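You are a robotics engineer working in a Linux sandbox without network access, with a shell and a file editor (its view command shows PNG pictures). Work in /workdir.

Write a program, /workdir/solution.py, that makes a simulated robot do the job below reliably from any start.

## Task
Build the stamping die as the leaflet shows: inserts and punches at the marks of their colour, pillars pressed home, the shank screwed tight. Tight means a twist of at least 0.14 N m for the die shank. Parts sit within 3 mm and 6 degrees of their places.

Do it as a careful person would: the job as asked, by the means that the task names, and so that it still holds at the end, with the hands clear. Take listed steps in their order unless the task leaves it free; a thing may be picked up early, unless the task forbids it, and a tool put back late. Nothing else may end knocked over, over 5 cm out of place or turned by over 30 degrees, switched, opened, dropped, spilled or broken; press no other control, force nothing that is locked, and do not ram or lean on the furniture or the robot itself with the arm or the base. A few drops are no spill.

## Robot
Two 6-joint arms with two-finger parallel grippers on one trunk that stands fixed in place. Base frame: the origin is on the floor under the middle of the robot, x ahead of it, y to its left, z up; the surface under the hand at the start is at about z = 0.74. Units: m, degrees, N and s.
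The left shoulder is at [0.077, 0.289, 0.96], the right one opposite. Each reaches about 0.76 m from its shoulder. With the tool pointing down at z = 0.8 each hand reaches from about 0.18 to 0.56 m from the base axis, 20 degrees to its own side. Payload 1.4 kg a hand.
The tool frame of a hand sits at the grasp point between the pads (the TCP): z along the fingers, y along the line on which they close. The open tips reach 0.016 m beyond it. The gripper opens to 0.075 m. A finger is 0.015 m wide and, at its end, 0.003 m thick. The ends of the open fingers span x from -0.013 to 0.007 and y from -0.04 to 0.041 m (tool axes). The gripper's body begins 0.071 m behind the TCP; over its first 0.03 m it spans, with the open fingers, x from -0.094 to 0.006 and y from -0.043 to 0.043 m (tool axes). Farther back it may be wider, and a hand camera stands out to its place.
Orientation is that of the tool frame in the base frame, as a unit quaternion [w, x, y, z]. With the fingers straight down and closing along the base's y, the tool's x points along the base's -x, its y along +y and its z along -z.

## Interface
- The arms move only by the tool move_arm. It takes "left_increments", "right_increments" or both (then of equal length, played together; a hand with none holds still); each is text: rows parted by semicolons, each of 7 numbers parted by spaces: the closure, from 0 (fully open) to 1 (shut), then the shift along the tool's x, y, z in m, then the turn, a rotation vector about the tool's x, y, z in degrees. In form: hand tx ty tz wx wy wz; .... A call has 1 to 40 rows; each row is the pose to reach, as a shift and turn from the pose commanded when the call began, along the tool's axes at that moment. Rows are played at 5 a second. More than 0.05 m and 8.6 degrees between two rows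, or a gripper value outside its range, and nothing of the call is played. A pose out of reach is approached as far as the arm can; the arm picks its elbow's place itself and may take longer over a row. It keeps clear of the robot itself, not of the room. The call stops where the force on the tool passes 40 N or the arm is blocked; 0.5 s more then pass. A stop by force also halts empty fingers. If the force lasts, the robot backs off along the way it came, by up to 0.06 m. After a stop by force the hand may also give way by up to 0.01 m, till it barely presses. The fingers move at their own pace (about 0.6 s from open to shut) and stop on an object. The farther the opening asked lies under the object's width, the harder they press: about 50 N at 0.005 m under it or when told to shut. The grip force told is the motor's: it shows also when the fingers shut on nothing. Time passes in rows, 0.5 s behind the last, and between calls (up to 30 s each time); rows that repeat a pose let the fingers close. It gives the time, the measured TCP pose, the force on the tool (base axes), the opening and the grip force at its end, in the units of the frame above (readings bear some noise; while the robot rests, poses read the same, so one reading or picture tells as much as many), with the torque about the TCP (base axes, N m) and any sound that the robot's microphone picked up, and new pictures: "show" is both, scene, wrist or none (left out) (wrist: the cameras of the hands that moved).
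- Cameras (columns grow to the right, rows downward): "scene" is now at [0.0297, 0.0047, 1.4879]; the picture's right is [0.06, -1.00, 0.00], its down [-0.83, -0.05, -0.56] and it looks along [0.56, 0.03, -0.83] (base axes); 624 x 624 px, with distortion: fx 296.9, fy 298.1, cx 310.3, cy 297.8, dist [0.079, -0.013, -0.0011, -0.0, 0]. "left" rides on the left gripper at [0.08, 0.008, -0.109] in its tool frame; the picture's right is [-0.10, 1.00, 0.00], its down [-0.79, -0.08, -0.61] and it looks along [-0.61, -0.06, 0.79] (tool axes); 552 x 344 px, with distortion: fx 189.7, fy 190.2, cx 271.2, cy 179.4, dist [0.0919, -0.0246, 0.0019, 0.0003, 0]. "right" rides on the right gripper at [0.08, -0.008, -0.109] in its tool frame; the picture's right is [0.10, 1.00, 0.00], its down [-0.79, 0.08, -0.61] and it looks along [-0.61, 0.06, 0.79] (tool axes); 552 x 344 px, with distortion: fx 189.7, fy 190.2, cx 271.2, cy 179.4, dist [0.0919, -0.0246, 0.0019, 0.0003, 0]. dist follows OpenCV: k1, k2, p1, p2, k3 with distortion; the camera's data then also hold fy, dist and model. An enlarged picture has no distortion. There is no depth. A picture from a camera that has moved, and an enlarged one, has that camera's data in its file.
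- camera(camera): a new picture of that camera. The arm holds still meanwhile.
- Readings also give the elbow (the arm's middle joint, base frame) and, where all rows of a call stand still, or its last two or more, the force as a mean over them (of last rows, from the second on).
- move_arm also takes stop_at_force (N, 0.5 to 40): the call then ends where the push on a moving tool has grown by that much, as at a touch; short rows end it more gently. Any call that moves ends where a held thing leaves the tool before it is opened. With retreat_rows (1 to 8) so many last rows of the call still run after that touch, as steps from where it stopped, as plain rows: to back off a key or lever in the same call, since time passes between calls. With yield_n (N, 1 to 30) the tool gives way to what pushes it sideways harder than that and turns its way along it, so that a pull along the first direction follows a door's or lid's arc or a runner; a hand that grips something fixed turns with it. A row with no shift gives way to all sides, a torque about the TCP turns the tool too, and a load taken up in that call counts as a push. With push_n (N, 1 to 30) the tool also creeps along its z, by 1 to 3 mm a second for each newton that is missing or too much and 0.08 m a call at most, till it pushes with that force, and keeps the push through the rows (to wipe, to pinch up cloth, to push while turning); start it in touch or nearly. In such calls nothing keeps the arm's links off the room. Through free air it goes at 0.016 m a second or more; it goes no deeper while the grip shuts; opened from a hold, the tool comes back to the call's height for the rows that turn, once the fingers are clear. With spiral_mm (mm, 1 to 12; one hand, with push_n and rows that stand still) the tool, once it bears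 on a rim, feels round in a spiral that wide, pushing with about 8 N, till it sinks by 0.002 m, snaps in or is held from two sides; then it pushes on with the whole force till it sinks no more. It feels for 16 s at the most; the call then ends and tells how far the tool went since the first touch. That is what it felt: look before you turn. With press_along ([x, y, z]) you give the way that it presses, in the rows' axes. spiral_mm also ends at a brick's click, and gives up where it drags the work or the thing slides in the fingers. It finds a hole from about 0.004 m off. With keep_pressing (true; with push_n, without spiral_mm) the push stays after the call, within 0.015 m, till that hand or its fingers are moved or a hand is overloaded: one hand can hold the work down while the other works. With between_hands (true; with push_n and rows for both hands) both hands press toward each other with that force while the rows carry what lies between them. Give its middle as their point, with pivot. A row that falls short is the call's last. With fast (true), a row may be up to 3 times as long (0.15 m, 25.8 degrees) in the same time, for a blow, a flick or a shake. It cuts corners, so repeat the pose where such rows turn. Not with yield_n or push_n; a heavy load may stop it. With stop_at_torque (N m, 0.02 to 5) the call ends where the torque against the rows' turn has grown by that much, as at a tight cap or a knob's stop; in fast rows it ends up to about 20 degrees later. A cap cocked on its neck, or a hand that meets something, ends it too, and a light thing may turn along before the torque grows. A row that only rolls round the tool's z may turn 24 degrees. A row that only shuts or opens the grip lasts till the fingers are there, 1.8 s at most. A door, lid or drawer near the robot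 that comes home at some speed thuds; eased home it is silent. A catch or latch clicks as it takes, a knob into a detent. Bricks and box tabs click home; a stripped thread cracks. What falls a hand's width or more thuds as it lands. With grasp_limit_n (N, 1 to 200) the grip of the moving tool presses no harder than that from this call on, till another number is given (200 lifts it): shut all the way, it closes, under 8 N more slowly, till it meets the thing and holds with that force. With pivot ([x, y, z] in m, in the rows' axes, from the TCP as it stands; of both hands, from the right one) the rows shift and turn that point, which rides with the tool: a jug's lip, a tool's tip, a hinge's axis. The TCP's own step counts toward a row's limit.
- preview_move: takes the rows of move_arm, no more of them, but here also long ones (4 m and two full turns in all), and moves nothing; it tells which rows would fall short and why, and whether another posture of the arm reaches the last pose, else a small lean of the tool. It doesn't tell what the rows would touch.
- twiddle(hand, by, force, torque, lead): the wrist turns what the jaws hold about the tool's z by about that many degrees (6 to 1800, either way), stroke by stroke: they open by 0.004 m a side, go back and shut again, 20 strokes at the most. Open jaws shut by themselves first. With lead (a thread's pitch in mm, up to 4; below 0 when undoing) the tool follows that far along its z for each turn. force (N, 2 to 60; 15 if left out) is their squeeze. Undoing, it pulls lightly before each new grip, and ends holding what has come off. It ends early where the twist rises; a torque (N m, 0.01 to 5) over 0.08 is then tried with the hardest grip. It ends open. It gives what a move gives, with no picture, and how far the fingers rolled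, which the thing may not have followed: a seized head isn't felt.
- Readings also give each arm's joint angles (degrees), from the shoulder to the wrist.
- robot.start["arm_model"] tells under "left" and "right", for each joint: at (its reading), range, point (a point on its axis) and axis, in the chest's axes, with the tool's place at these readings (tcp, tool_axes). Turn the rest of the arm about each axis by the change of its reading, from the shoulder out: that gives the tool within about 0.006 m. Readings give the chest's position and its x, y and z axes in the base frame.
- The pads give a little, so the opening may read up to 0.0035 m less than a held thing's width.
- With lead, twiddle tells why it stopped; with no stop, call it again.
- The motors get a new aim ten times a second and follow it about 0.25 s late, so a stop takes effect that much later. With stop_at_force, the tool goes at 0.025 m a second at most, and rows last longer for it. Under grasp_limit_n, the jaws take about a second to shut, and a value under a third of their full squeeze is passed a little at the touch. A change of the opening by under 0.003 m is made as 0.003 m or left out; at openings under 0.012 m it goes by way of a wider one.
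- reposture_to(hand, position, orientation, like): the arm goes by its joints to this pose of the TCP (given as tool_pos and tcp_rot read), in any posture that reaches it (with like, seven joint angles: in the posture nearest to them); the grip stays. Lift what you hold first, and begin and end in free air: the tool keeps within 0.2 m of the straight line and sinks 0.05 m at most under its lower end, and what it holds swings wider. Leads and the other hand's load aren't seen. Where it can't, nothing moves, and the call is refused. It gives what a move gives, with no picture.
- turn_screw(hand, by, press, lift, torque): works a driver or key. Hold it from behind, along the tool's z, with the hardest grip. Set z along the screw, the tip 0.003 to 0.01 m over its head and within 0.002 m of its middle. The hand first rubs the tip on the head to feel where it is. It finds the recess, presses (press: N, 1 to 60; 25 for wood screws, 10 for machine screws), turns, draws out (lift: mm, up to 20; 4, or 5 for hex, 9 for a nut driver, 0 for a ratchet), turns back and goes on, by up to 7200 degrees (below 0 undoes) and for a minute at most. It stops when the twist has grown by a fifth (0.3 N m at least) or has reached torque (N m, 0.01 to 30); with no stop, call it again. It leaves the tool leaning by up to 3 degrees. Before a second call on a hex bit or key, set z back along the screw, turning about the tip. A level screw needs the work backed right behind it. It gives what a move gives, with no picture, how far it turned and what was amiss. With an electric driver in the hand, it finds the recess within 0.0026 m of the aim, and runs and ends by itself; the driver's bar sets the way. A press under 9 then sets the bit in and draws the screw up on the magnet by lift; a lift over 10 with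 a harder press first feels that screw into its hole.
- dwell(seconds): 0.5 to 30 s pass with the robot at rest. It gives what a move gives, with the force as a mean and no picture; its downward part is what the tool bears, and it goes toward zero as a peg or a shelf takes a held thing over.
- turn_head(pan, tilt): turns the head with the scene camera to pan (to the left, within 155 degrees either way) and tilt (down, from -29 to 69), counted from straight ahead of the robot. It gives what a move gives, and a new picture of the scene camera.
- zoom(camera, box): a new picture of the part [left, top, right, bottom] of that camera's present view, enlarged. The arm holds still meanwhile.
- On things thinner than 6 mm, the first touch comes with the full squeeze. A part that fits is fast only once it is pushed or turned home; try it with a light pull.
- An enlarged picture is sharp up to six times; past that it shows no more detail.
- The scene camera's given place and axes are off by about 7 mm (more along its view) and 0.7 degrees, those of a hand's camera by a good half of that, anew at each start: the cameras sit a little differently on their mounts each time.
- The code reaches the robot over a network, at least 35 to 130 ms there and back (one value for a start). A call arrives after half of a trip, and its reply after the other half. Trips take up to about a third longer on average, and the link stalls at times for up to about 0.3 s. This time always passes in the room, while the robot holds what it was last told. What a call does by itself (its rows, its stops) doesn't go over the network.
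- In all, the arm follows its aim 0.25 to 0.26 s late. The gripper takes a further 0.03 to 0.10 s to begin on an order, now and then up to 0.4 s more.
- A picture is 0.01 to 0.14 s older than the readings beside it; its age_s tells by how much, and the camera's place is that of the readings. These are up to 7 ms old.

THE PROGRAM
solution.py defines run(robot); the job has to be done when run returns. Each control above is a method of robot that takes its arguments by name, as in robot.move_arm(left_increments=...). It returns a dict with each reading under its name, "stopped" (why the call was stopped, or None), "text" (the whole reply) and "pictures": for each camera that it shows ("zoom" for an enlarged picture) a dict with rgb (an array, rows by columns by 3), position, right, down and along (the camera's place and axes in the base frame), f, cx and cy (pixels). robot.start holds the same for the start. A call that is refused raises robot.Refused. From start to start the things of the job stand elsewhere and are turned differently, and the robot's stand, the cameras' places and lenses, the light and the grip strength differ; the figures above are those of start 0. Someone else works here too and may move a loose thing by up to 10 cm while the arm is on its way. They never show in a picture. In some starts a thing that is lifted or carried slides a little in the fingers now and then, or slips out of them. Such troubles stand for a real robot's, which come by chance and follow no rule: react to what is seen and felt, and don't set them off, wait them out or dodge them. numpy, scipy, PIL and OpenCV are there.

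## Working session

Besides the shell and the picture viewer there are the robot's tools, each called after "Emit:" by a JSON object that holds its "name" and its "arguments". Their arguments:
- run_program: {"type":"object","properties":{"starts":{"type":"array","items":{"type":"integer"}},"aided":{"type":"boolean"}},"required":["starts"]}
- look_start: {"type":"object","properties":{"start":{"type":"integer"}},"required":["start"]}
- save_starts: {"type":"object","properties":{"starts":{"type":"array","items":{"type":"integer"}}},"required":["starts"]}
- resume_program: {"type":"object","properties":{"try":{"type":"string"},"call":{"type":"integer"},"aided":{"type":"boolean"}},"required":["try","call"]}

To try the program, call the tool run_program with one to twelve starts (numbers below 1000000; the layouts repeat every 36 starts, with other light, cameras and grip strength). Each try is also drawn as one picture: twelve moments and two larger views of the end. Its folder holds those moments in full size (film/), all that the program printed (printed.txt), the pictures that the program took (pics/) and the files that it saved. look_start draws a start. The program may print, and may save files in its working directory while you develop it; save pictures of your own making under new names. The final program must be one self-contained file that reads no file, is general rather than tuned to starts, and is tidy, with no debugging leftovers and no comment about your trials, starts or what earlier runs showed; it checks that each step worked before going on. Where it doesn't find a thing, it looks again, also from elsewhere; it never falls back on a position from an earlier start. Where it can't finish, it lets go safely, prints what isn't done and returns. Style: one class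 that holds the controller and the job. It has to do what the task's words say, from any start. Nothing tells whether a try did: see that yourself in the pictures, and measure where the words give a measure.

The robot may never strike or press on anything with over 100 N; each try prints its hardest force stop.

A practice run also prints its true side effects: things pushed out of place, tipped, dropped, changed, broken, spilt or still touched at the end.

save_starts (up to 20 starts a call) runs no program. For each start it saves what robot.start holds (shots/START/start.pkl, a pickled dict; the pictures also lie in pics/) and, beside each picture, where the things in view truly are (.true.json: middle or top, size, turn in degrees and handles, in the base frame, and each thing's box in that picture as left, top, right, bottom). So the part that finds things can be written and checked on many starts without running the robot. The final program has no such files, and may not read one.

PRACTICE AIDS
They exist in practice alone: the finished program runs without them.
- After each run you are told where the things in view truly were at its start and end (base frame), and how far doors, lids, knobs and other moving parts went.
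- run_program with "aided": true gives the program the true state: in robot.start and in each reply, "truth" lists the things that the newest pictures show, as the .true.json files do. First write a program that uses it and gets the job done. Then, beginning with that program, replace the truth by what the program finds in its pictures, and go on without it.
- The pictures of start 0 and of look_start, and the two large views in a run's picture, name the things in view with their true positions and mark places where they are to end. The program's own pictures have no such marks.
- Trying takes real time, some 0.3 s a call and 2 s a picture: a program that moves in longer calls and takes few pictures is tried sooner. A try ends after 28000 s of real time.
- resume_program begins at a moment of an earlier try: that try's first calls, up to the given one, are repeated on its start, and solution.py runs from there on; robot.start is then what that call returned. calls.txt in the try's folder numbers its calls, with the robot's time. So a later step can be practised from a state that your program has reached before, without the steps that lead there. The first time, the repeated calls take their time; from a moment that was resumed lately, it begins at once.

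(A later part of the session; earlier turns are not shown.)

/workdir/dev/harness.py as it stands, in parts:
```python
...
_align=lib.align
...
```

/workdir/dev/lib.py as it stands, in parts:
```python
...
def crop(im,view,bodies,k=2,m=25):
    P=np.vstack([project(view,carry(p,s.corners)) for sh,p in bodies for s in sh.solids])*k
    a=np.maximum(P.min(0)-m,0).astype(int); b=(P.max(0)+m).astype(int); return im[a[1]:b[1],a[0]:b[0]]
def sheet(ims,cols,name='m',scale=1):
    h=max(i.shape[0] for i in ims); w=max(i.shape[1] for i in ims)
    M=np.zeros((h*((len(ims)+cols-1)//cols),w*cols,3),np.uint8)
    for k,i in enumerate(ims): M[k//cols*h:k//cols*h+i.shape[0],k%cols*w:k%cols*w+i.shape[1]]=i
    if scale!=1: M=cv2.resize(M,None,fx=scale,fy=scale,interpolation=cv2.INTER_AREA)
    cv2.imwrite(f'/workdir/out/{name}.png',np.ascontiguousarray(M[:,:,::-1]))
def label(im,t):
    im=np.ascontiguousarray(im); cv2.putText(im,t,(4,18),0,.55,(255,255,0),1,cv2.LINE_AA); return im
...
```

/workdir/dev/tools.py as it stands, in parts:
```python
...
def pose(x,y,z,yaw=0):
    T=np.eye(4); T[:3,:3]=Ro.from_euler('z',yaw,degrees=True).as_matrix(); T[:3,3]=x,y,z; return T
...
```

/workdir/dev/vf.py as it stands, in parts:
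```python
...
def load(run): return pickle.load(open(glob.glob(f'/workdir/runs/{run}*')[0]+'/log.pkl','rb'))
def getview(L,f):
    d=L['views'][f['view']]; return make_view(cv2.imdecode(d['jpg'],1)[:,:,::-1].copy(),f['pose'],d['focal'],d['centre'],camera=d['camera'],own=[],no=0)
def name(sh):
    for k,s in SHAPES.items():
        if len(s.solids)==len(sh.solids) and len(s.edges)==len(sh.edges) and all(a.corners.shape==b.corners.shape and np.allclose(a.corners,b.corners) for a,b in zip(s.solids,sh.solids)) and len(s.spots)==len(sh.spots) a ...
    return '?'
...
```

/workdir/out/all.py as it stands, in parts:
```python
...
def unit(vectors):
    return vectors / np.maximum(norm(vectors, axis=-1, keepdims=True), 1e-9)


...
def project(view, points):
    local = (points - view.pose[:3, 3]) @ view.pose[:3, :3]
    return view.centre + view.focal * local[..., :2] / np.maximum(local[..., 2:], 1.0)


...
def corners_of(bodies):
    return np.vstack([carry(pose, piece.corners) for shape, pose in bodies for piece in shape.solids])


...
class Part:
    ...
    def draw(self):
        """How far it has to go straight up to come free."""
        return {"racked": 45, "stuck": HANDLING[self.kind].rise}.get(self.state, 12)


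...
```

```bash
cd /workdir; dev/tt 028_start1 | cut -c1-190 | grep -v "travel\|lean" | sed -n 1,130p
```

```text
[7 t15 f59] overlook [] ['pillar', 'pillar', 'red punch', 'yellow punch', 'blue punch', 'grey punch', 'shank']
[40 t102 f171] overlook [] ['pillar', 'pillar', 'red punch', 'yellow punch', 'blue punch', 'grey punch', 'shank']
[40 t102 f171] read_marks 1.0 {'red': -39, 'yellow': -13, 'blue': 13, 'grey': 39}
[40 t102 f171] seek [] 0
[40 t102 f171] == STEP survey True fail 0
[40 t102 f171] shoe_way [321. 269.] [300. 50.] 4.76 ['red insert', 'yellow insert']
[40 t102 f171] plan red insert left cost 0.21 tilt 10 open 43
[44 t122 f174] find_closely red insert [-1.1 -2.5 2.9 -0. 0. 0.2] [(0.87), (0.86), (0.87)]
[47 t126 f174] grasp red insert w 24.2
[50 t130 f176] see_grip [-0. -0.2 -1.8 -0. 0.3 0.1] s0.92 [ 0.1 -0.2 -2. -0.1 0.5 0.1] s0.91
[51 t132 f176] glide [-1.3 -1.8 6.9] C 34.8
[54 t136 f176] plan yellow insert left cost 0.2 tilt 0 open 43
[57 t143 f179] find_closely yellow insert [ 0. -0.5 3.8 -0.1 -0.1 0.5] [(0.85), (0.84), (0.86)]
[60 t148 f179] grasp yellow insert w 20.3
[64 t159 f181] see_grip [ 0.7 -0.2 -0. -0.1 0.1 0.2] s0.95 [ 0.7 -0.2 -0.1 -0.1 0.1 0.2] s0.95
[65 t161 f181] glide [-1.8 1.5 6.1] C 35.1
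[68 t164 f181] plan shoe left cost 0.13 tilt 0 open 50
[71 t174 f184] find_closely shoe [-0.8 0.7 0.1 -0.1 0. 0. ] [(0.7), (0.85), (0.7)]
[74 t179 f184] grasp shoe w 33.0
[77 t188 f184] glide [ 1.7 -0. 2.6] C 31.0
[85 t202 f234] review [] [-0.8 0. -1.8 -0.1 -0.4 0. ] s0.89
[85 t202 f234] == STEP bring_shoe True fail 0
[85 t202 f234] plan red insert left cost 2.74 tilt 10 open 43
[89 t221 f238] find_closely red insert [ 2.9 2.4 4.6 0. -0. -1.7] [(0.9), (0.9), (0.9), (0.9)]
[92 t226 f238] grasp red insert w 24.2
[96 t234 f240] see_grip [-1.6 -0.5 -0.2 0.1 0.6 -0.1] s0.81 [-1.6 -0.5 -0.3 0. 1.4 -0.1] s0.81
[96 t234 f241] see_die [-0.2 1.4 1.5 -0.1 -0.1 -0. ] s0.85
[102 t241 f241] glide [ 0.1 0.7 -0.4] C 47.1
[102 t241 f241] enter True
[103 t242 f241] glide [-0.6 -0.4 0.6] C 43.1
[104 t243 f241] press True ''
[109 t248 f242] see_die [ 1.4 -0.5 1.5 -0. 0. -0.3] s0.85
[109 t248 f243] inspect red insert 0.05 [-0.2 0.4 0. -0.1 -0.1 0. ] s0.63
[109 t248 f243] == STEP fit_part 0 True fail 0
[109 t248 f243] plan yellow insert left cost 0.97 tilt 20 open 43
[111 t254 f247] find_closely yellow insert [ 0.2 0. 3.2 0. -0.2 1.1] [(0.93), (0.92), (0.93), (0.93)]
[115 t259 f247] grasp yellow insert w 23.9
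[119 t268 f249] see_grip [ 0.2 -0.3 -0. 0. -0.4 -0.1] s0.90 [ 0.2 -0.3 0. 0. -0.7 -0.1] s0.90
[119 t268 f250] see_die [ 0. -1.2 1.4 -0.3 -0.3 -0.1] s0.77
[122 t272 f250] glide [-1.1 -0.7 -0.1] C 47.2
[122 t272 f250] enter True
[123 t273 f250] glide [-0.4 1.1 1.7] C 44.0
[124 t274 f250] press True ''
[129 t279 f251] see_die [-2.2 -0. 1.6 -0.3 -0.4 0.3] s0.73
[129 t279 f252] inspect yellow insert 0.89 [-0.1 0. 0.9 0. -0. -0.1] s0.73
[129 t279 f252] == STEP fit_part 1 True fail 0
[129 t279 f252] plan blue insert right cost 0.85 tilt 20 open 43
[134 t298 f256] find_closely blue insert [ 2.5 -2.5 2.2 -0. 0.1 1.2] [(0.89), (0.88), (0.89), (0.88)]
[140 t306 f256] grasp blue insert w 24.2
[144 t316 f258] see_grip [-0.4 0.6 0.4 0. 0.2 0.1] s0.82 [-0.5 0.6 0.6 0. 0.1 0. ] s0.82
[144 t316 f259] see_die [ 2.5 2.1 -0.9 0. 0.1 0. ] s0.85
[150 t323 f259] glide [ 1.7 1.4 11. ] C 55.6
[151 t327 f259] wiggle 2.0 [ 0.7 2.1 11.1]
[152 t331 f259] wiggle 3.0 [ 0. 2.7 10.9]
[153 t335 f259] wiggle 4.5 [ 0.2 2.5 11. ]
[153 t335 f259] enter False
[154 t336 f259] glide [ 2. -0.2 0.2] C 71.7
[156 t337 f261] see_grip [-0. 0. 0. -0. 0.3 0. ] s0.84 [ 0.1 -0. -0.2 -0.1 0.6 0. ] s0.84
[156 t337 f262] see_die [-0.2 0.5 -0.8 -0.1 0.1 -0.1] s0.86
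[162 t344 f262] glide [ 0.6 1.7 10.7] C 55.3
[163 t348 f262] wiggle 2.0 [ 0.2 2.2 10.8]
[164 t352 f262] wiggle 3.0 [ 0.3 2.1 10.7]
[165 t356 f262] wiggle 4.5 [ 0.8 1.6 10.9]
[165 t356 f262] enter False
[166 t357 f262] glide [ 0.9 0.9 -0.1] C 71.5
[168 t358 f264] see_grip [ 0.1 -0.1 -0.2 -0. -0. -0. ] s0.85 [-0.1 -0.1 0. 0. -0.2 0. ] s0.85
[168 t358 f265] see_die [ 0.1 -0.4 -0.6 0. 0.1 0. ] s0.86
[171 t362 f265] glide [ 1.3 1. 10.7] C 55.4
[172 t366 f265] wiggle 2.0 [ 1. 1.2 10.6]
[173 t370 f265] wiggle 3.0 [ 0.8 1.7 10.9]
[174 t373 f265] wiggle 4.5 [ 0.7 1.4 10.6]
[174 t373 f265] enter False
[175 t375 f265] glide [-0.2 -0.6 -0.1] C 71.7
[175 t375 f265] !! mount the blue insert does not go in
[176 t376 f265] glide [-0.1 0.1 -0.8] C 100.8
[179 t386 f265] glide [-2.6 -1.8 2.5] C 34.0
[183 t391 f265] glide [ 0. -0.1 -1.8] C 75.5
[185 t399 f265] free_hands
[188 t399 f308] review [] [-1.7 -1.4 0.3 -0.2 0. 0.1] s0.79
[188 t399 f308] plan blue insert right cost 2.03 tilt 25 open 43
[191 t413 f312] find_closely blue insert [-2.3 2.9 1.9 0. -0.1 0.3] [(0.89), (0.89), (0.89), (0.88)]
[194 t418 f312] grasp blue insert w 23.9
[198 t426 f314] see_grip [-1. 0.3 -1.6 -0.1 0.7 0.1] s0.84 [ -0. 0.1 -5. 0.1 -15.7 -0. ] s0.78
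[198 t426 f315] see_die [ 1.9 0.6 -0.9 0.1 0.1 0.1] s0.84
[204 t433 f315] glide [-0.1 0.2 12.4] C 55.7
[205 t437 f315] wiggle 2.0 [-1.2 1.3 12.4]
[206 t441 f315] wiggle 3.0 [-1.4 1.2 12.3]
[207 t445 f315] wiggle 4.5 [-1.1 1.3 12.3]
[207 t445 f315] enter False
[208 t446 f315] glide [-0.6 0.7 0.4] C 70.6
[210 t447 f317] see_grip [ 0.3 -0. -0.3 -0.1 0.6 0.1] s0.83 [ 0.7 -0.1 -0.9 -0.1 1.2 0.1] s0.82
[210 t447 f318] see_die [-0. 2.1 -0.8 0. 0.1 -0.3] s0.86
[213 t451 f318] glide [ 0.3 -0.9 11.8] C 54.9
[214 t455 f318] wiggle 2.0 [-0.9 0.1 11.9]
[215 t459 f318] wiggle 3.0 [ 0. -0.7 11.7]
[216 t462 f318] wiggle 4.5 [-0.5 -0.3 11.8]
[216 t462 f318] enter False
[217 t464 f318] glide [0.8 0.3 0.3] C 70.4
[219 t465 f320] see_grip [ 0.2 -0. -0.2 -0. 0. 0. ] s0.83 [ 0.3 -0.1 -0.4 -0.1 0.2 0. ] s0.83
[219 t465 f321] see_die [ 0.2 -1.6 -0.6 -0.1 0.2 0.2] s0.86
[225 t472 f321] glide [ 5.2 6.9 19.4] C 62.7
[226 t476 f321] wiggle 2.0 [ 5.2 9.3 19.7]
[227 t480 f321] wiggle 3.0 [ 6.9 9.9 19.6]
[228 t484 f321] wiggle 4.5 [ 7.4 11.9 20.1]
[228 t484 f321] enter False
[229 t485 f321] glide [ 1.3 1. -5.4] C 64.8
[229 t485 f321] !! mount the blue insert does not go in
[230 t487 f321] glide [ -1.3 -3.5 -10. ] C 114.9
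[233 t496 f321] glide [-2.9 -1.4 3.6] C 33.3
[237 t501 f321] glide [-2. -1.4 -6. ] C 64.3
[239 t510 f321] free_hands
[242 t510 f364] review [] [-1.9 -1.2 0.4 -0.2 -0. -0. ] s0.80
[242 t510 f364] plan blue insert right cost 2.68 tilt 15 open 43
[245 t523 f368] find_closely blue insert [-1.8 2.8 2.7 0.1 -0.1 -0.4] [(0.86), (0.86), (0.86), (0.86)]
[250 t529 f368] grasp blue insert w 23.9
[254 t538 f370] see_grip [-0.8 0.3 -0.1 -0.1 0.4 0.1] s0.82 [-0.8 0.3 -0. -0.1 0.9 0.1] s0.81
[254 t538 f371] see_die [ 1.8 0.7 -1.3 0.2 0.1 0.1] s0.82
[258 t543 f371] glide [ 0.2 0.4 12.7] C 58.4
[259 t547 f371] wiggle 2.0 [-1.1 1.8 12.6]
[260 t551 f371] wiggle 3.0 [-1.4 1.8 12.5]
[261 t555 f371] wiggle 4.5 [-0.9 1.6 12.7]
[261 t555 f371] enter False
[262 t556 f371] glide [-1.1 1.1 -0.7] C 72.0
[264 t557 f373] see_grip [ 0.1 0.1 -0.2 -0.1 0.1 0.1] s0.81 [-0. 0.1 -0. -0.1 0.2 0.1] s0.81
[264 t557 f374] see_die [-0.2 2.3 -0.5 0.1 0.1 -0.3] s0.82
[270 t564 f374] glide [ 0.1 0.9 11.9] C 58.2
[271 t568 f374] wiggle 2.0 [-0.3 0.8 11.9]
[272 t572 f374] wiggle 3.0 [-1. 1. 11.8]
[273 t576 f374] wiggle 4.5 [-1. 1.3 11.5]
[273 t576 f374] enter False
```

View /workdir/runs/028_start1/film.png

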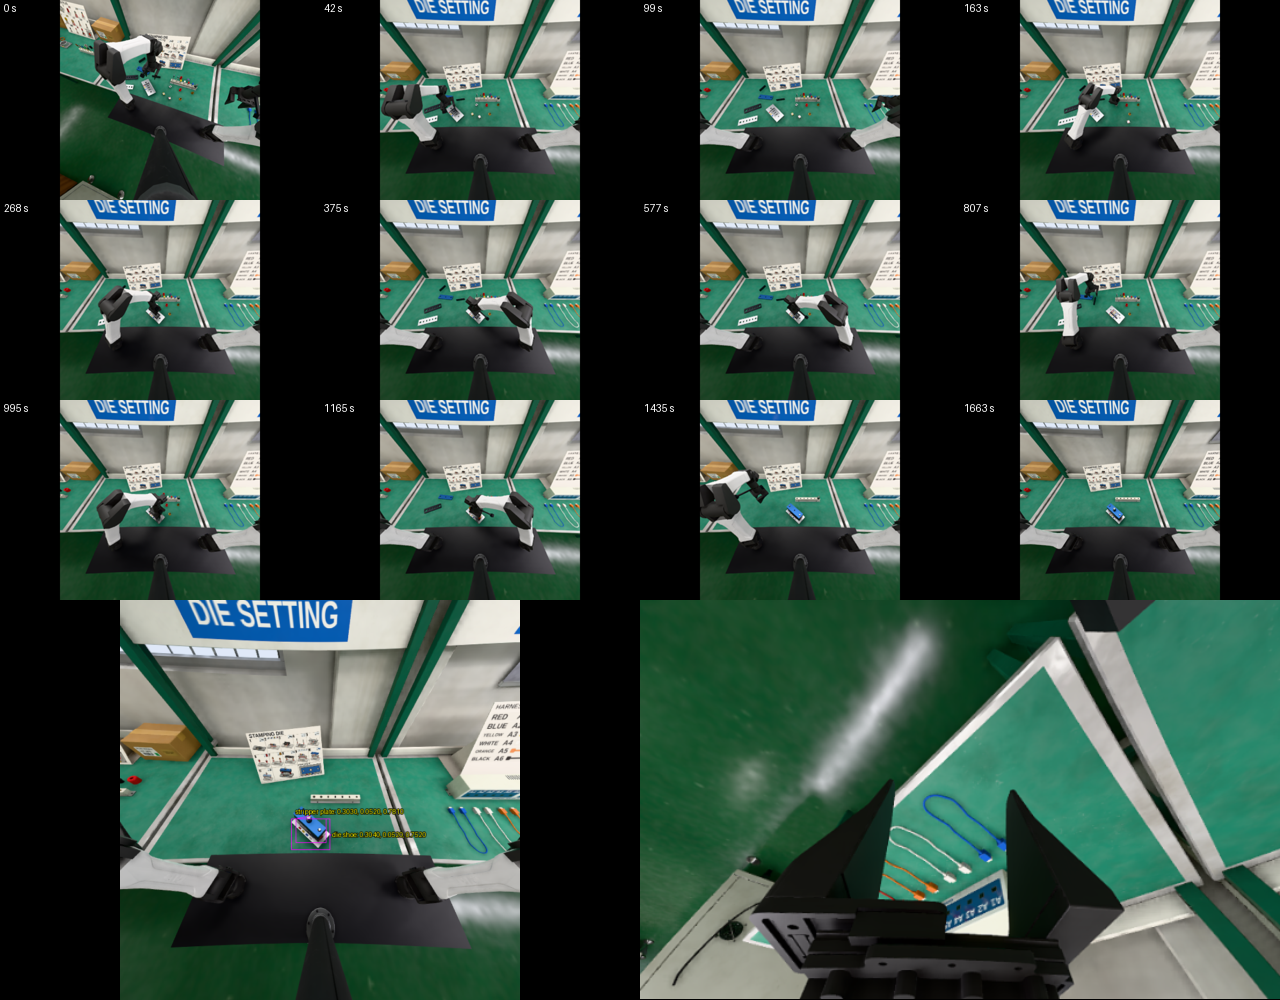

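```bash
cd /workdir; dev/tt 028_start1 | cut -c1-230 | grep -v "travel\|lean\|glide\|wiggle" | sed -n '88,400p' | grep -v "find_closely\|see_die\|enter True\|press True ''\|grasp\|STEP" | cut -c1-210; python3 dev/vf.py 028_start1 258 256 257 257r
```

```text
[307 t647 f426] see_grip [-1.4 0.5 0.4 -0. -0.5 0.1] s0.83 [-1.7 0.6 0.8 0. -1.2 0.1] s0.83
[313 t663 f427] enter False
[316 t665 f429] see_grip [-0.2 0. 0.2 -0. -0.2 -0. ] s0.80 [-0.4 0.1 0.5 -0. -0.4 0. ] s0.79
[328 t678 f432] inspect blue insert 0.69 [ 0.1 -0.1 0.7 0. 0.1 -0.1] s0.74
[328 t678 f432] plan grey insert right cost 0.55 tilt 10 open 43
[336 t691 f438] see_grip [ 2.4 0.5 0.1 -0. 0.1 0.1] s0.78 [ 2.7 0.4 -0.5 0. 1.4 0. ] s0.79
[346 t703 f441] inspect grey insert 1.38 [-0.5 0.4 1.4 -0.1 -0.2 -0. ] s0.82
[346 t703 f441] plan guide left cost 0.57 tilt 5 open 28
[359 t735 f447] see_grip [ 0.3 0.3 -0.3 -0.1 0.2 0.2] s0.66 [ 0.6 0.3 -1. -0.2 0.7 0.3] s0.68
[365 t750 f448] enter False
[368 t753 f450] see_grip [ 1.9 -0.4 -2.7 -0.1 1.1 0.4] s0.65 [ 3.2 -0.2 -6.7 -0. 4.6 0.1] s0.71
[380 t768 f453] inspect guide -0.95 [ 0.3 0.6 -1. -0.2 0.1 0.1] s0.73
[380 t768 f453] plan guide left cost 2.44 tilt 50 open 28
[380 t768 f453] plan guide left cost 0.51 tilt 5 open 28
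[390 t794 f459] see_grip [-2.2 -0.1 -1.1 0.1 0. 0.1] s0.86 [-2.2 -0.1 -1.1 0.1 0. 0.1] s0.85
[394 t801 f459] plan guide left cost 0.51 tilt 5 open 28
[407 t825 f465] see_grip [ 0. -0.3 -0.5 -0.1 0.8 -0.1] s0.88 [ 0. -0.3 -0.7 -0.1 1.1 -0.1] s0.88
[414 t842 f466] enter False
[417 t844 f468] see_grip [-0.1 -0. -0.1 -0.2 0.4 0. ] s0.86 [-0. -0. -0.1 -0.2 0.4 0. ] s0.86
[429 t860 f471] inspect guide -0.71 [ 0.4 0.5 -0.7 -0.1 0.1 0. ] s0.70
[429 t860 f471] plan pillar left cost 0.36 tilt 20 open 32
[437 t878 f474] see_grip [-1.6 -0.4 -1.7 0.4 -0.7 -0.2] s0.86 [-1.4 -0.4 -2.1 0.4 -0.9 -0.2] s0.87
[443 t884 f475] TEXT move_arm heard: snap
[443 t886 f475] press True 'snap'
[448 t892 f477] inspect pillar 0.17 [-0.1 0. 0.2 0.1 -0. 0. ] s0.80
[448 t892 f477] plan pillar right cost 0.4 tilt 20 open 32
[460 t926 f480] see_grip [ 1. 0.5 0.5 -0.2 -0.4 0.1] s0.81 [ 1.1 0.5 0.3 -0.2 -0.5 0.1] s0.81
[465 t932 f481] TEXT move_arm heard: snap
[465 t934 f481] press True 'snap'
[470 t940 f483] inspect pillar 1.09 [-0.1 -0.1 1.1 -0. 0.2 -0. ] s0.83
[470 t940 f483] plan stripper left cost 0.4 tilt 5 open 74
[483 t979 f487] see_grip [-2.1 -0.3 -0.5 0. -0.2 0.1] s0.79 [-2.1 -0.3 -0.5 0. -0.2 0.1] s0.79
[495 t996 f490] inspect stripper 0.52 [ 0.3 0. 0.5 -0. -0.1 0.3] s0.73
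[495 t996 f490] plan spring left cost 0.18 tilt 15 open 44
[504 t1015 f496] see_grip [-0.1 -0.4 -1.6 0.1 0.2 -0. ] s0.76 [-0. -0.4 -1.7 0.1 0.1 -0. ] s0.76
[514 t1028 f499] inspect spring -1.64 [ 0.2 -0.3 -1.6 0.2 -0. 0. ] s0.80
[514 t1028 f499] plan spring right cost 0.51 tilt 25 open 44
[525 t1059 f505] see_grip [ 1.1 0.6 -0.8 -0.2 0. 0.1] s0.75 [ 1.1 0.6 -0.9 -0.2 -0. 0.1] s0.75
[538 t1075 f508] inspect spring -0.65 [ 0.2 0.1 -0.6 -0. 0. -0. ] s0.62
[538 t1075 f508] plan bush left cost 0.03 tilt 5 open 39
[551 t1110 f514] see_grip [ 0.1 -0.3 -1. -0.1 -0. 0. ] s0.69 [ 0.3 -0.3 -1.3 -0.1 -0.2 0. ] s0.69
[562 t1123 f517] inspect bush 0.26 [-0.2 0.4 0.3 -0.1 -0. -0. ] s0.82
[562 t1123 f517] plan bush right cost 0.02 tilt 5 open 39
[576 t1157 f523] see_grip [-0.7 0.5 -0.4 0.1 -0.2 -0. ] s0.67 [ 0.9 0.4 -2.4 0. -5.3 -0. ] s0.70
[586 t1169 f526] inspect bush 0.88 [ 0. 0.5 0.9 0. -0. 0. ] s0.78
[586 t1169 f526] plan holder left cost 0.19 tilt 0 open 74
[600 t1209 f531] see_grip [-1.2 -0.3 -0. 0. 0.1 -0. ] s0.53 [-1.3 -0.3 0. 0. 0.2 -0. ] s0.52
[616 t1230 f534] inspect holder 0.52 [-1.1 0. 0.5 -0. 0.1 -0.4] s0.65
[616 t1230 f534] plan red punch right cost 0.27 tilt 15 open 37
[628 t1262 f537] see_grip [ 0.8 0.4 0.5 0. 1.4 -0. ] s0.87 [ 1.1 0.4 0.2 0.1 2.1 -0.1] s0.87
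[640 t1276 f540] inspect red punch 1.07 [ 0.3 -0.2 1.1 0.1 0.3 0. ] s0.85
[640 t1276 f540] plan yellow punch right cost 0.29 tilt 15 open 37
[648 t1294 f543] see_grip [-0.3 0.4 -0.4 -0.1 0.2 0.1] s0.90 [-0.2 0.4 -0.6 -0.1 0.4 0.1] s0.90
[660 t1308 f546] inspect yellow punch 0.27 [ 0.3 0. 0.3 -0. 0.3 -0. ] s0.79
[660 t1308 f546] plan blue punch right cost 0.17 tilt 10 open 37
[668 t1325 f549] see_grip [-1. 0.4 0.3 -0.1 1.1 0.1] s0.88 [-1.1 0.4 0.4 -0.1 1.9 0.1] s0.88
[683 t1343 f552] inspect blue punch 0.23 [ 0.3 0. 0.2 -0. 0.2 0.1] s0.83
[683 t1343 f552] plan grey punch right cost 0.15 tilt 10 open 37
[691 t1360 f555] see_grip [ 0.6 0.5 -0.1 -0.1 0.6 0.1] s0.87 [ 0.6 0.5 -0.3 -0.1 1. 0.1] s0.87
[703 t1375 f558] inspect grey punch 0.24 [ 0.3 -0.1 0.2 0. 0.2 0. ] s0.85
[703 t1375 f558] plan top plate left cost 0.17 tilt 0 open 74
[716 t1412 f563] see_grip [-1. -0.4 -1.5 0.1 0.1 0. ] s0.74 [-1. -0.4 -1.6 0. 0.2 0. ] s0.74
[730 t1429 f566] inspect top plate -0.5 [-0.1 -0.6 -0.5 0. 0. -0. ] s0.75
[730 t1429 f566] plan shank right cost 0.49 tilt 0 open 45.5
[742 t1462 f569] see_grip [ 0.1 0.4 -1.6 0.2 0.9 0. ] s0.55 [ 0.3 0.4 -1.8 0.2 1. -0. ] s0.55
[752 t1474 f572] inspect shank 4.93 [-0.3 0.2 4.9 0.2 -0.2 0. ] s0.74
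[759 t1498 f574] inspect shank 5.67 [ 0.2 0.2 5.7 -0.1 0.2 -0. ] s0.74
[777 t1521 f574] turn_shank fmt KeyError('left_torque')
[795 t1549 f574] turn_shank False 114 [0.03, 0.07, 0.06, 0.02, 0.0, 0.01, -0.02, -0.04, 0.02, 0.01, 0.06, 0.06, 0.03, 0.02, 0.02, 0.02, 0.0, 0.02, 0.05, 0.05, 0.05, 0.06, -0.02, -0.03]
[813 t1577 f574] turn_shank False 114 [0.05, 0.05, 0.05, 0.06, -0.02, -0.03, -0.06, 0.0, -0.02, 0.02, 0.05, 0.01, 0.03, 0.05, 0.03, 0.07, 0.03, 0.04, 0.06, 0.04, 0.03, 0.04, 0.04, -0.01]
[831 t1605 f574] turn_shank False 114 [0.06, 0.04, 0.03, 0.04, 0.04, -0.01, 0.01, -0.03, 0.0, 0.02, 0.04, 0.05, 0.06, 0.02, 0.01, 0.07, 0.06, 0.02, 0.02, 0.02, 0.05, 0.08, 0.03, 0.0]
[849 t1632 f574] turn_shank False 114 [0.02, 0.02, 0.05, 0.08, 0.03, 0.0, -0.03, -0.01, 0.06, 0.02, 0.04, 0.03, 0.04, 0.04, 0.05, 0.05, 0.09, 0.06, 0.05, 0.07, 0.09, 0.28, 0.07, 0.0]
[856 t1647 f574] turn_shank True 114 [-0.01, 0.06, 0.02, 0.04, 0.03, 0.04, 0.04, 0.05, 0.05, 0.09, 0.06, 0.05, 0.07, 0.09, 0.28, 0.07, 0.0, -0.04, 0.0, -0.01, 0.0, 0.85, 0.08, 0.03]
[859 t1651 f576] inspect shank 1.64 [-0.1 0.1 1.6 -0.1 0.1 -0. ] s0.75
[862 t1663 f576] free_hands
state_109.pkl state_129.pkl state_328.pkl state_346.pkl state_380.pkl state_40.pkl state_429.pkl state_448.pkl state_470.pkl state_495.pkl state_514.pkl state_538.pkl state_562.pkl state_586.pkl state_616.pkl s
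```

View /workdir/out/m.png

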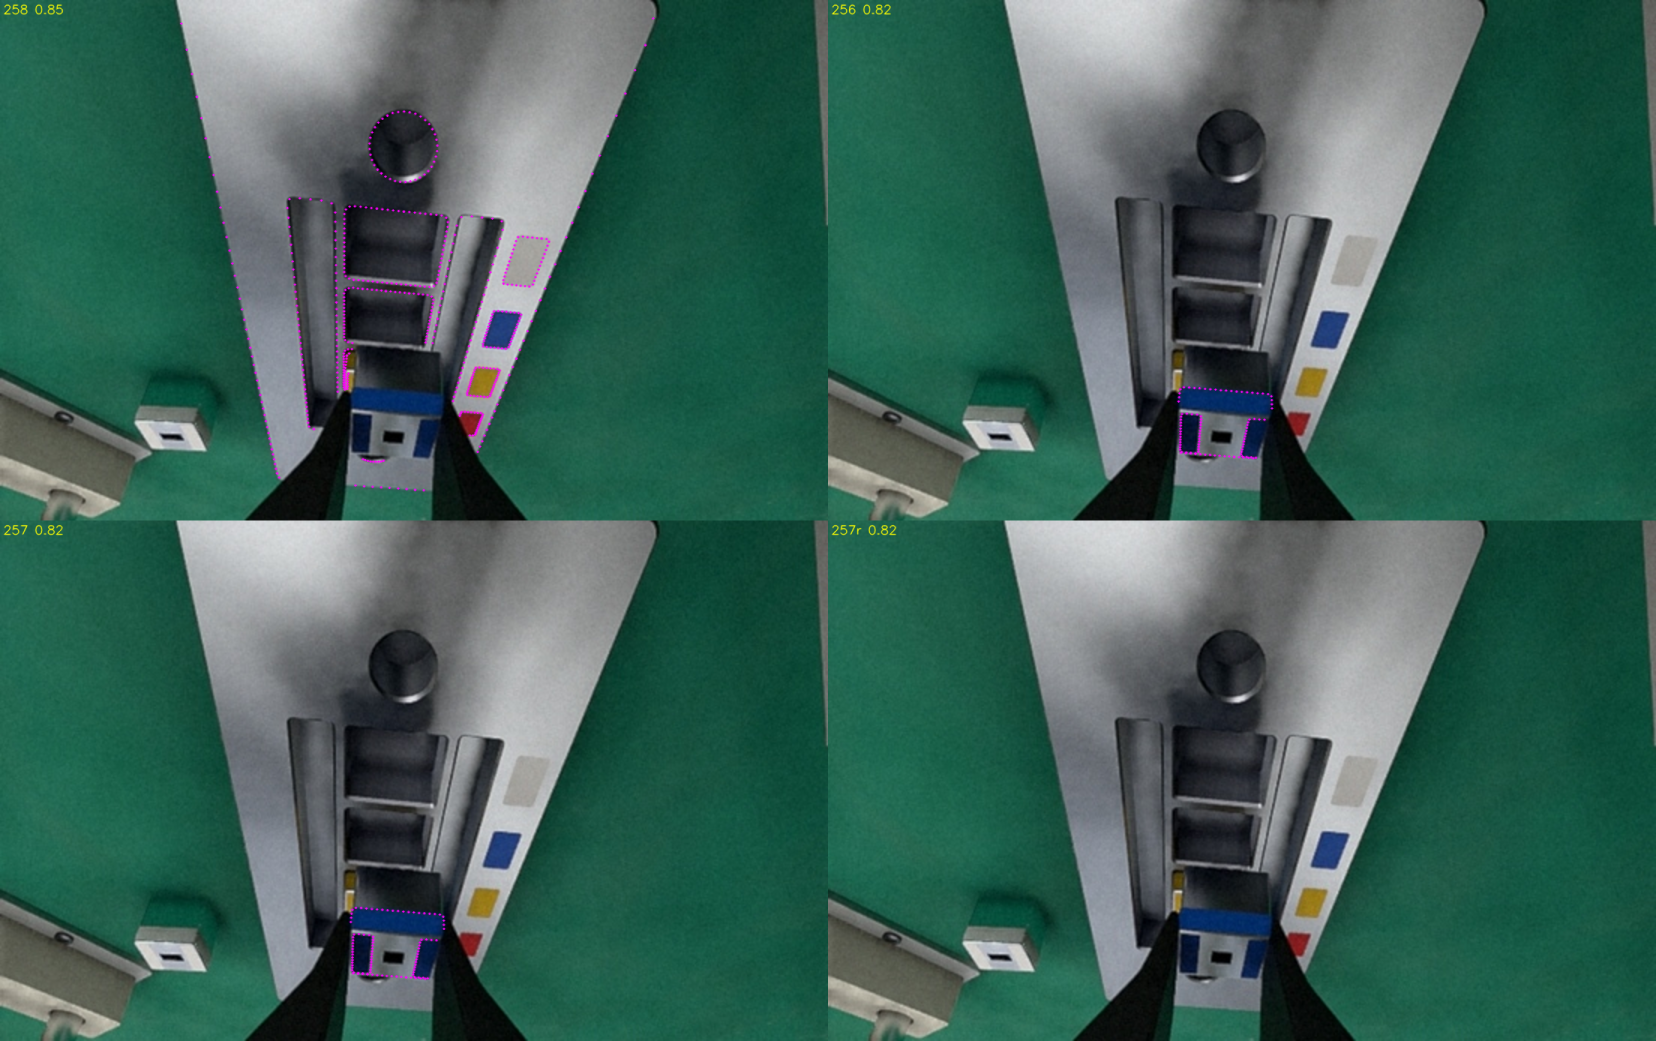

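```bash
cd /workdir; awk -F'[][ ]' '$2>=216 && $2<=240' runs/028_start1/trace.txt | sed 's/np.float64//g; s/  */ /g' | cut -c1-150; python3 - <<'E'
import pickle
L=pickle.load(open('/workdir/runs/028_start1/log.pkl','rb'))['log']
for d in L:
    if 213<=d['n']<=234 and 'right_opening' in d: print(d['n'],d['call'],d['right_tool_pos'],d['right_contact_force'],d['right_torque'],d['right_opening'],d['right_gripper_force'])
E
dev/tt 028_start3 | cut -c1-170 | grep -v "travel\|lean\|wiggle\|STEP" | sed -n '1,75p'
```

```text
[216 t462 f318] wiggle 4.5 [-0.5 -0.3 11.8]
[216 t462 f318] enter False
[217 t464 f318] glide [0.8 0.3 0.3] C 70.4
[218 t465 f318] travel [-0.2 0.8 0.5] 
[219 t465 f320] see_grip [ 0.2 -0. -0.2 -0. 0. 0. ] s0.83 [ 0.3 -0.1 -0.4 -0.1 0.2 0. ] s0.83
[219 t465 f321] see_die [ 0.2 -1.6 -0.6 -0.1 0.2 0.2] s0.86
[220 t466 f321] glide [0.5 2.4 2.1] 64.4
[221 t467 f321] glide [0.9 2.8 6.9] 64.1
[222 t468 f321] glide [1.3 3.4 6.5] 63.7
[223 t469 f321] glide [3. 2.7 6.6] 63.8
[224 t470 f321] glide [2.3 3.2 6.4] 63.7
[225 t472 f321] glide [ 5.2 6.9 19.4] C 62.7
[226 t476 f321] wiggle 2.0 [ 5.2 9.3 19.7]
[227 t480 f321] wiggle 3.0 [ 6.9 9.9 19.6]
[228 t484 f321] wiggle 4.5 [ 7.4 11.9 20.1]
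[228 t484 f321] enter False
[229 t485 f321] glide [ 1.3 1. -5.4] C 64.8
[229 t485 f321] !! mount the blue insert does not go in
[230 t487 f321] glide [ -1.3 -3.5 -10. ] C 114.9
[232 t495 f321] travel [ -2.4 -3.1 -12. ] 
[233 t496 f321] glide [-2.9 -1.4 3.6] C 33.3
[234 t497 f321] lean [0. 0. 0.] [ 553.9 -127. 774.1] [-1.4, -0.1, 2.4]
[236 t500 f321] glide [-3.6 -2. -8.8] 50.3
[237 t501 f321] glide [-2. -1.4 -6. ] C 64.3
[239 t510 f321] travel [ 0.6 -0.2 -2.6] 
[239 t510 f321] free_hands
213 move_arm [0.2937, 0.0354, 0.794] [-2.4, -4.4, 8.2] [0.05, 0.02, 0.06] 0.0239 53.0
214 move_arm [0.2925, 0.0364, 0.7941] [-2.9, -5.5, 7.4] [0.02, 0.0, 0.03] 0.0239 53.2
215 move_arm [0.2934, 0.0356, 0.7939] [-4.5, -6.0, 8.9] [0.0, -0.05, -0.04] 0.0239 53.2
216 move_arm [0.2929, 0.036, 0.794] [-2.8, -5.2, 8.5] [0.02, 0.01, -0.03] 0.0239 52.9
217 move_arm [0.2942, 0.0363, 0.8097] [-0.9, -0.5, -0.9] [0.0, 0.01, -0.02] 0.0239 53.1
218 move_arm [0.2933, 0.0369, 0.8108] [0.0, -0.3, -1.2] [-0.02, 0.06, 0.04] 0.0239 53.0
220 move_arm [0.2929, 0.0397, 0.8036] [-0.7, -0.3, -0.6] [-0.02, -0.03, 0.01] 0.0239 52.5
221 move_arm [0.2933, 0.0401, 0.8033] [-0.7, -0.6, 3.5] [-0.03, -0.01, -0.02] 0.0239 52.9
222 move_arm [0.2937, 0.0407, 0.8029] [-0.6, 0.1, 2.5] [0.01, -0.03, 0.03] 0.0239 53.2
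223 move_arm [0.2954, 0.04, 0.803] [-0.3, -0.6, 4.4] [-0.03, -0.04, -0.03] 0.0239 52.7
224 move_arm [0.2947, 0.0405, 0.8028] [-1.3, -1.8, 7.7] [0.0, -0.06, -0.02] 0.0239 53.0
225 move_arm [0.2977, 0.0443, 0.8017] [-4.5, -5.6, 12.9] [0.0, -0.01, -0.02] 0.0239 53.4
226 move_arm [0.2978, 0.0466, 0.802] [-3.4, -3.1, 13.1] [-0.07, 0.05, 0.02] 0.0239 53.4
227 move_arm [0.2995, 0.0472, 0.8018] [-3.7, -6.1, 13.1] [-0.09, -0.05, -0.05] 0.0239 53.2
228 move_arm [0.3, 0.0492, 0.8023] [-3.7, -3.6, 14.3] [-0.13, -0.01, -0.02] 0.0239 53.1
229 move_arm [0.2936, 0.0382, 0.8041] [0.3, 0.4, 0.0] [0.03, -0.02, -0.01] 0.0239 52.8
230 move_arm [0.2923, 0.0339, 0.8546] [0.2, 0.3, -1.9] [0.01, -0.03, 0.0] 0.0239 53.1
231 move_arm [0.5592, -0.1295, 0.8448] [2.2, 1.8, -0.8] [-0.05, 0.04, -0.01] 0.0239 53.1
232 move_arm [0.5522, -0.1335, 0.7779] [-0.3, 1.3, -0.3] [0.01, 0.02, 0.0] 0.0239 52.9
233 move_arm [0.5518, -0.1317, 0.7704] [-1.1, -0.4, 8.6] [0.09, 0.06, 0.04] 0.0239 53.1
234 move_arm [0.552, -0.1318, 0.7711] [-1.4, -0.1, 2.4] [0.04, 0.02, -0.05] 0.0239 53.2
[8 t20 f58] overlook [] ['pillar', 'pillar', 'red punch', 'yellow punch', 'blue punch', 'grey punch', 'shank']
[41 t119 f163] overlook [] ['pillar', 'pillar', 'red punch', 'yellow punch', 'blue punch', 'grey punch', 'shank']
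[41 t119 f163] read_marks 1.0 {'red': -39, 'yellow': -13, 'blue': 13, 'grey': 39}
[41 t119 f163] seek [] 0
[41 t119 f163] shoe_way [454. -12.] [360. 0.] 2.71 ['stripper']
[41 t119 f163] plan stripper left cost 0.01 tilt 0 open 74
[44 t137 f166] find_closely stripper [ 3.4 -0.6 -0.1 -0. -0.4 -0.2] [(0.9), (0.91), (0.9)]
[48 t143 f166] grasp stripper w 56.0
[51 t149 f168] see_grip [ 0.1 -0.5 0.1 -0.1 0.2 0. ] s0.90 [ 0.1 -0.5 0.1 -0.1 0.2 0.1] s0.89
[52 t151 f168] glide [-1.3 1.4 3.5] C 16.8
[55 t155 f168] plan shoe right cost 0.11 tilt 5 open 50
[60 t173 f171] find_closely shoe [-1.4 0.3 -0.1 0.1 -0.1 0.1] [(0.57), (0.7), (0.7)]
[63 t178 f171] grasp shoe w 33.2
[65 t183 f171] glide [2.9 1.4 1.2] C 31.5
[74 t199 f221] review [] [ 1.6 -0.2 -1.5 -0.6 -0.5 0.1] s0.92
[74 t199 f221] plan red insert right cost 1.2 tilt 5 open 43
[77 t214 f221] find_closely red insert None []
[77 t214 f221] !! grasp the red insert is not where it was
[78 t215 f221] glide [-1.1 1.2 0.7] C 102.9
[80 t224 f221] free_hands
[83 t224 f271] review [] [ 0.2 0.3 -1.1 -0. -0.1 -0.1] s0.93
[83 t224 f271] plan red insert right cost 1.37 tilt 0 open 43
[86 t240 f275] find_closely red insert [-1.7 1. 2. -0.1 0. -0.1] [(0.89), (0.88), (0.89), (0.88)]
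[89 t244 f275] grasp red insert w 24.4
[93 t254 f277] see_grip [-0.1 -0.8 1.6 -0. -0.8 0. ] s0.86 [-0.5 -0.7 2.2 -0. -2. 0.1] s0.87
[93 t254 f278] see_die [ 0.2 0.5 0.2 -0.1 -0. 0. ] s0.78
[99 t261 f278] glide [ 0.7 1.8 10.9] C 57.7
[102 t272 f278] enter False
[103 t274 f278] glide [ 0.3 0.3 -1.8] C 72.0
[105 t275 f280] see_grip [-0. -0. 0.1 -0. -0.5 0. ] s0.86 [-0.2 0. 0.4 -0. -1.2 0. ] s0.86
[105 t275 f281] see_die [ 1.6 0.2 0.9 -0.1 -0.1 -0.1] s0.77
[108 t279 f281] glide [0.4 0.3 0.8] C 48.4
[108 t279 f281] enter True
[109 t280 f281] glide [0.5 0.6 0.2] C 42.8
[110 t281 f281] press True ''
[115 t286 f282] see_die [-1. -0.5 0.6 0.1 0. 0.1] s0.79
[115 t286 f283] inspect red insert 0.81 [ 0.2 0.2 0.8 -0.1 0. 0. ] s0.85
[115 t286 f283] plan yellow insert right cost 0.59 tilt 0 open 43
[117 t290 f287] find_closely yellow insert [-3. -1.9 2.5 -0. 0.1 0.4] [(0.87), (0.88), (0.87), (0.88)]
[121 t296 f287] grasp yellow insert w 24.0
[124 t301 f289] see_grip [-0.7 -0.9 1.4 0. -0.4 -0. ] s0.88 [-1.2 -0.8 2.2 -0. -1.5 -0. ] s0.89
[124 t301 f290] see_die [-0.7 0.3 0.3 -0.1 0.1 0.1] s0.77
[130 t308 f290] glide [ 0.5 0.9 11.7] C 58.2
[133 t320 f290] enter False
[134 t321 f290] glide [ 0.5 -2.1 -0.7] C 72.8
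[136 t322 f292] see_grip [ 0.1 0. 0. -0. -0.4 0.1] s0.87 [-0.2 0.1 0.4 -0. -1.2 0.1] s0.88
[136 t322 f293] see_die [-0.2 -0.4 0.1 0. 0.1 0. ] s0.77
[140 t327 f293] glide [ 1.2 -0.9 2.9] C 49.2
[140 t327 f293] enter True
[141 t328 f293] glide [ 1.3 -1.5 1.7] C 43.0
[142 t329 f293] press True ''
[147 t334 f294] see_die [ 0.7 0.3 0.5 0.2 -0. 0. ] s0.74
[147 t334 f295] inspect yellow insert 0.32 [ 0.1 0.1 0.3 -0.1 0.1 0.1] s0.76
[147 t334 f295] plan blue insert right cost 0.57 tilt 0 open 43
[150 t343 f298] find_closely blue insert [ 0.1 -0.4 2.1 -0. -0.1 -1.3] [(0.84), (0.84), (0.84)]
[153 t348 f298] grasp blue insert w 24.4
[157 t358 f300] see_grip [ 0.6 -0.8 0.9 0. -0.4 -0.1] s0.83 [ 0.4 -0.8 1.2 0. -1.4 -0.1] s0.84
[157 t358 f301] see_die [-0.1 -0. 0.5 0. 0.2 0.1] s0.74
[163 t365 f301] glide [ 1.7 -1.7 0.2] C 47.1
[163 t365 f301] enter True
[164 t366 f301] glide [ 0.8 -0.1 -0.1] C 41.9
[165 t367 f301] press True ''
[170 t372 f302] see_die [-0.1 0.1 0.4 0.3 -0.1 -0.1] s0.73
[170 t372 f303] inspect blue insert 0.35 [-0.1 0.2 0.4 0. -0. 0.1] s0.81
[170 t372 f303] plan grey insert right cost 1.0 tilt 25 open 43
[173 t379 f307] find_closely grey insert [-1.9 -1.8 1.9 0. -0.1 -0.4] [(0.83), (0.43), (0.82), (0.42)]
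[176 t384 f307] grasp grey insert w 24.0
[179 t388 f309] see_grip [-0.1 -0.9 1.7 -0. -0.6 -0. ] s0.75 [-0.5 -0.8 2.3 0. -1. 0. ] s0.76
[179 t388 f310] see_die [-1.8 -0.1 -0.4 -0.2 0.3 0.3] s0.82
[182 t392 f310] glide [ 0.2 0. 11.5] C 59.2
[185 t404 f310] enter False
[186 t405 f310] glide [-1.1 -0.6 -0.2] C 74.5
[188 t406 f312] see_grip [ 0.1 0. 0. 0. -0.2 0.1] s0.80 [ 0.1 0. -0. 0. -0.2 0.1] s0.78
[188 t406 f313] see_die [ 0.5 0.2 -0.1 -0.2 0.3 -0. ] s0.82
[192 t411 f313] glide [ 1.2 2.6 11.2] C 59.4
```

```bash
cd /workdir; cat > dev/vz.py <<'E'
"""vz.py RUN fit...: magnified crop round the fitted bodies"""
from vf import *
ims=[]
for t in sys.argv[1:]:
    run,i=t.split(':'); L=load(run); f=L['fits'][int(i.rstrip('r'))]; v=getview(L,f); B=[(s,f['move']@p) for s,p in f['bodies']]
    P=project(v,corners_of(B)); k=int(np.clip(400/np.ptp(P,axis=0).max(),1,6))
    im=cv2.resize(v.rgb,None,fx=k,fy=k,interpolation=cv2.INTER_CUBIC) if i.endswith('r') else draw(v,B,f['others'],k=k)
    ims.append(label(crop(im,v,B,k,30),f"{t} {f['support']:.2f}"))
sheet(ims,3)
E
python3 dev/vz.py 028_start1:256 028_start1:255 028_start1:431 028_start3:275 028_start3:274 028_start3:282
```

```text
(no output)
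```

View /workdir/out/m.png

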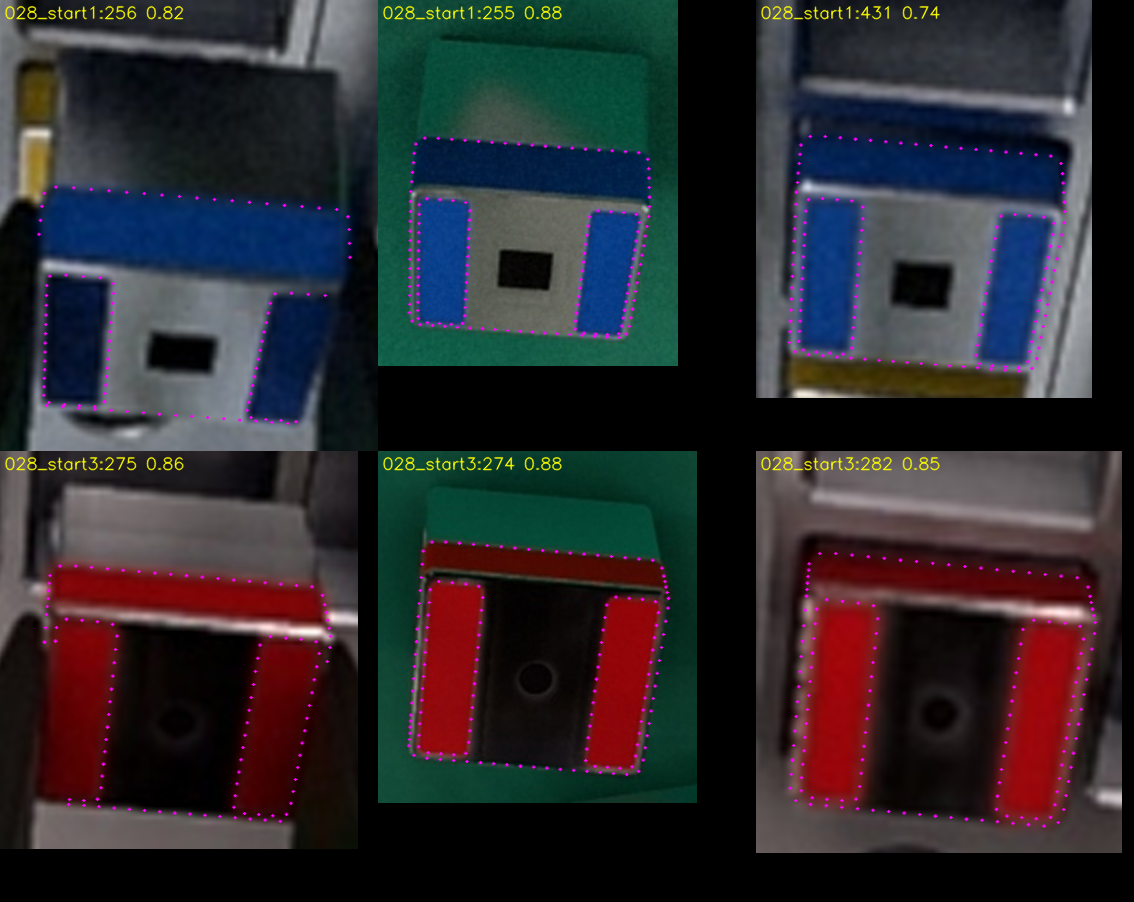

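```bash
cd /workdir; cat > dev/dz.py <<'E'
"""depth bias per kind from inspect views: free fit vs the seat"""
from vf import *
import collections
R=collections.defaultdict(list)
for run in sys.argv[1:]:
    L=load(run)
    for i,f in enumerate(L['fits']):
        if f['by']!='inspect': continue
        v=getview(L,f); sh,p=f['bodies'][0]; k=name(sh)
        if k=='?': continue
        sh=SHAPES[k]
        r=lib._align(v,[(sh,p)],f['others'],p,(3,3,3,.2,.2,.4)) if hasattr(lib,'_align') else _align(v,[(sh,p)],f['others'],p,(3,3,3,.2,.2,.4))
        d=(r.move@p-p)[:3,3]; mid=p[:3,3]+UP*HANDLING[k].height; s=unit(mid-v.pose[:3,3]); hz=unit(s*[1,1,0])
        R[k.split()[-1]].append((d@hz,d@np.cross(UP,hz),d[2],np.degrees(np.arccos(-s[2])),norm(mid-v.pose[:3,3]),r.support))
for k,a in R.items():
    a=np.array(a); print(k,len(a),'away,side,z,angle,dist,sup mean',a.mean(0),'sd',a.std(0)[:3])
E
sed -i 's/^from vf import \*/from vf import *\nfrom harness import _align/' dev/dz.py; python3 dev/dz.py 028_start1 028_start3 019 021 022; python3 dev/vz.py 028_start1:445 028_start1:449 028_start1:444 028_start1:463 028_start1:462 028_start1:470
```

```text
insert 11 away,side,z,angle,dist,sup mean [ -0.25   0.11   0.49  31.41 172.13   0.77] sd [0.81 0.22 1.12]
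guide 4 away,side,z,angle,dist,sup mean [  0.05  -0.36  -1.35  24.26 172.71   0.67] sd [0.69 0.3  0.97]
pillar 4 away,side,z,angle,dist,sup mean [ -0.21  -0.05   1.04  48.88 141.79   0.81] sd [0.27 0.05 0.41]
stripper 2 away,side,z,angle,dist,sup mean [  0.27   0.18   0.53  30.06 180.6    0.72] sd [0.11 0.11 0.09]
spring 4 away,side,z,angle,dist,sup mean [  1.64   0.04  -2.52  43.   163.43   0.78] sd [0.38 0.32 0.34]
bush 4 away,side,z,angle,dist,sup mean [ -0.36   0.19   0.51  31.69 175.48   0.77] sd [0.38 0.24 0.35]
holder 2 away,side,z,angle,dist,sup mean [ -0.69  -0.17  -0.06  26.29 182.28   0.64] sd [0.61 0.12 0.72]
punch 4 away,side,z,angle,dist,sup mean [ -1.71   0.16   1.89  37.41 172.42   0.88] sd [0.46 0.17 0.51]
plate 2 away,side,z,angle,dist,sup mean [ -0.03   0.04  -0.54  26.46 157.36   0.77] sd [0.08 0.56 0.11]
shank 3 away,side,z,angle,dist,sup mean [  0.68  -0.05   3.66  30.99 154.12   0.72] sd [0.42 0.14 1.44]
```

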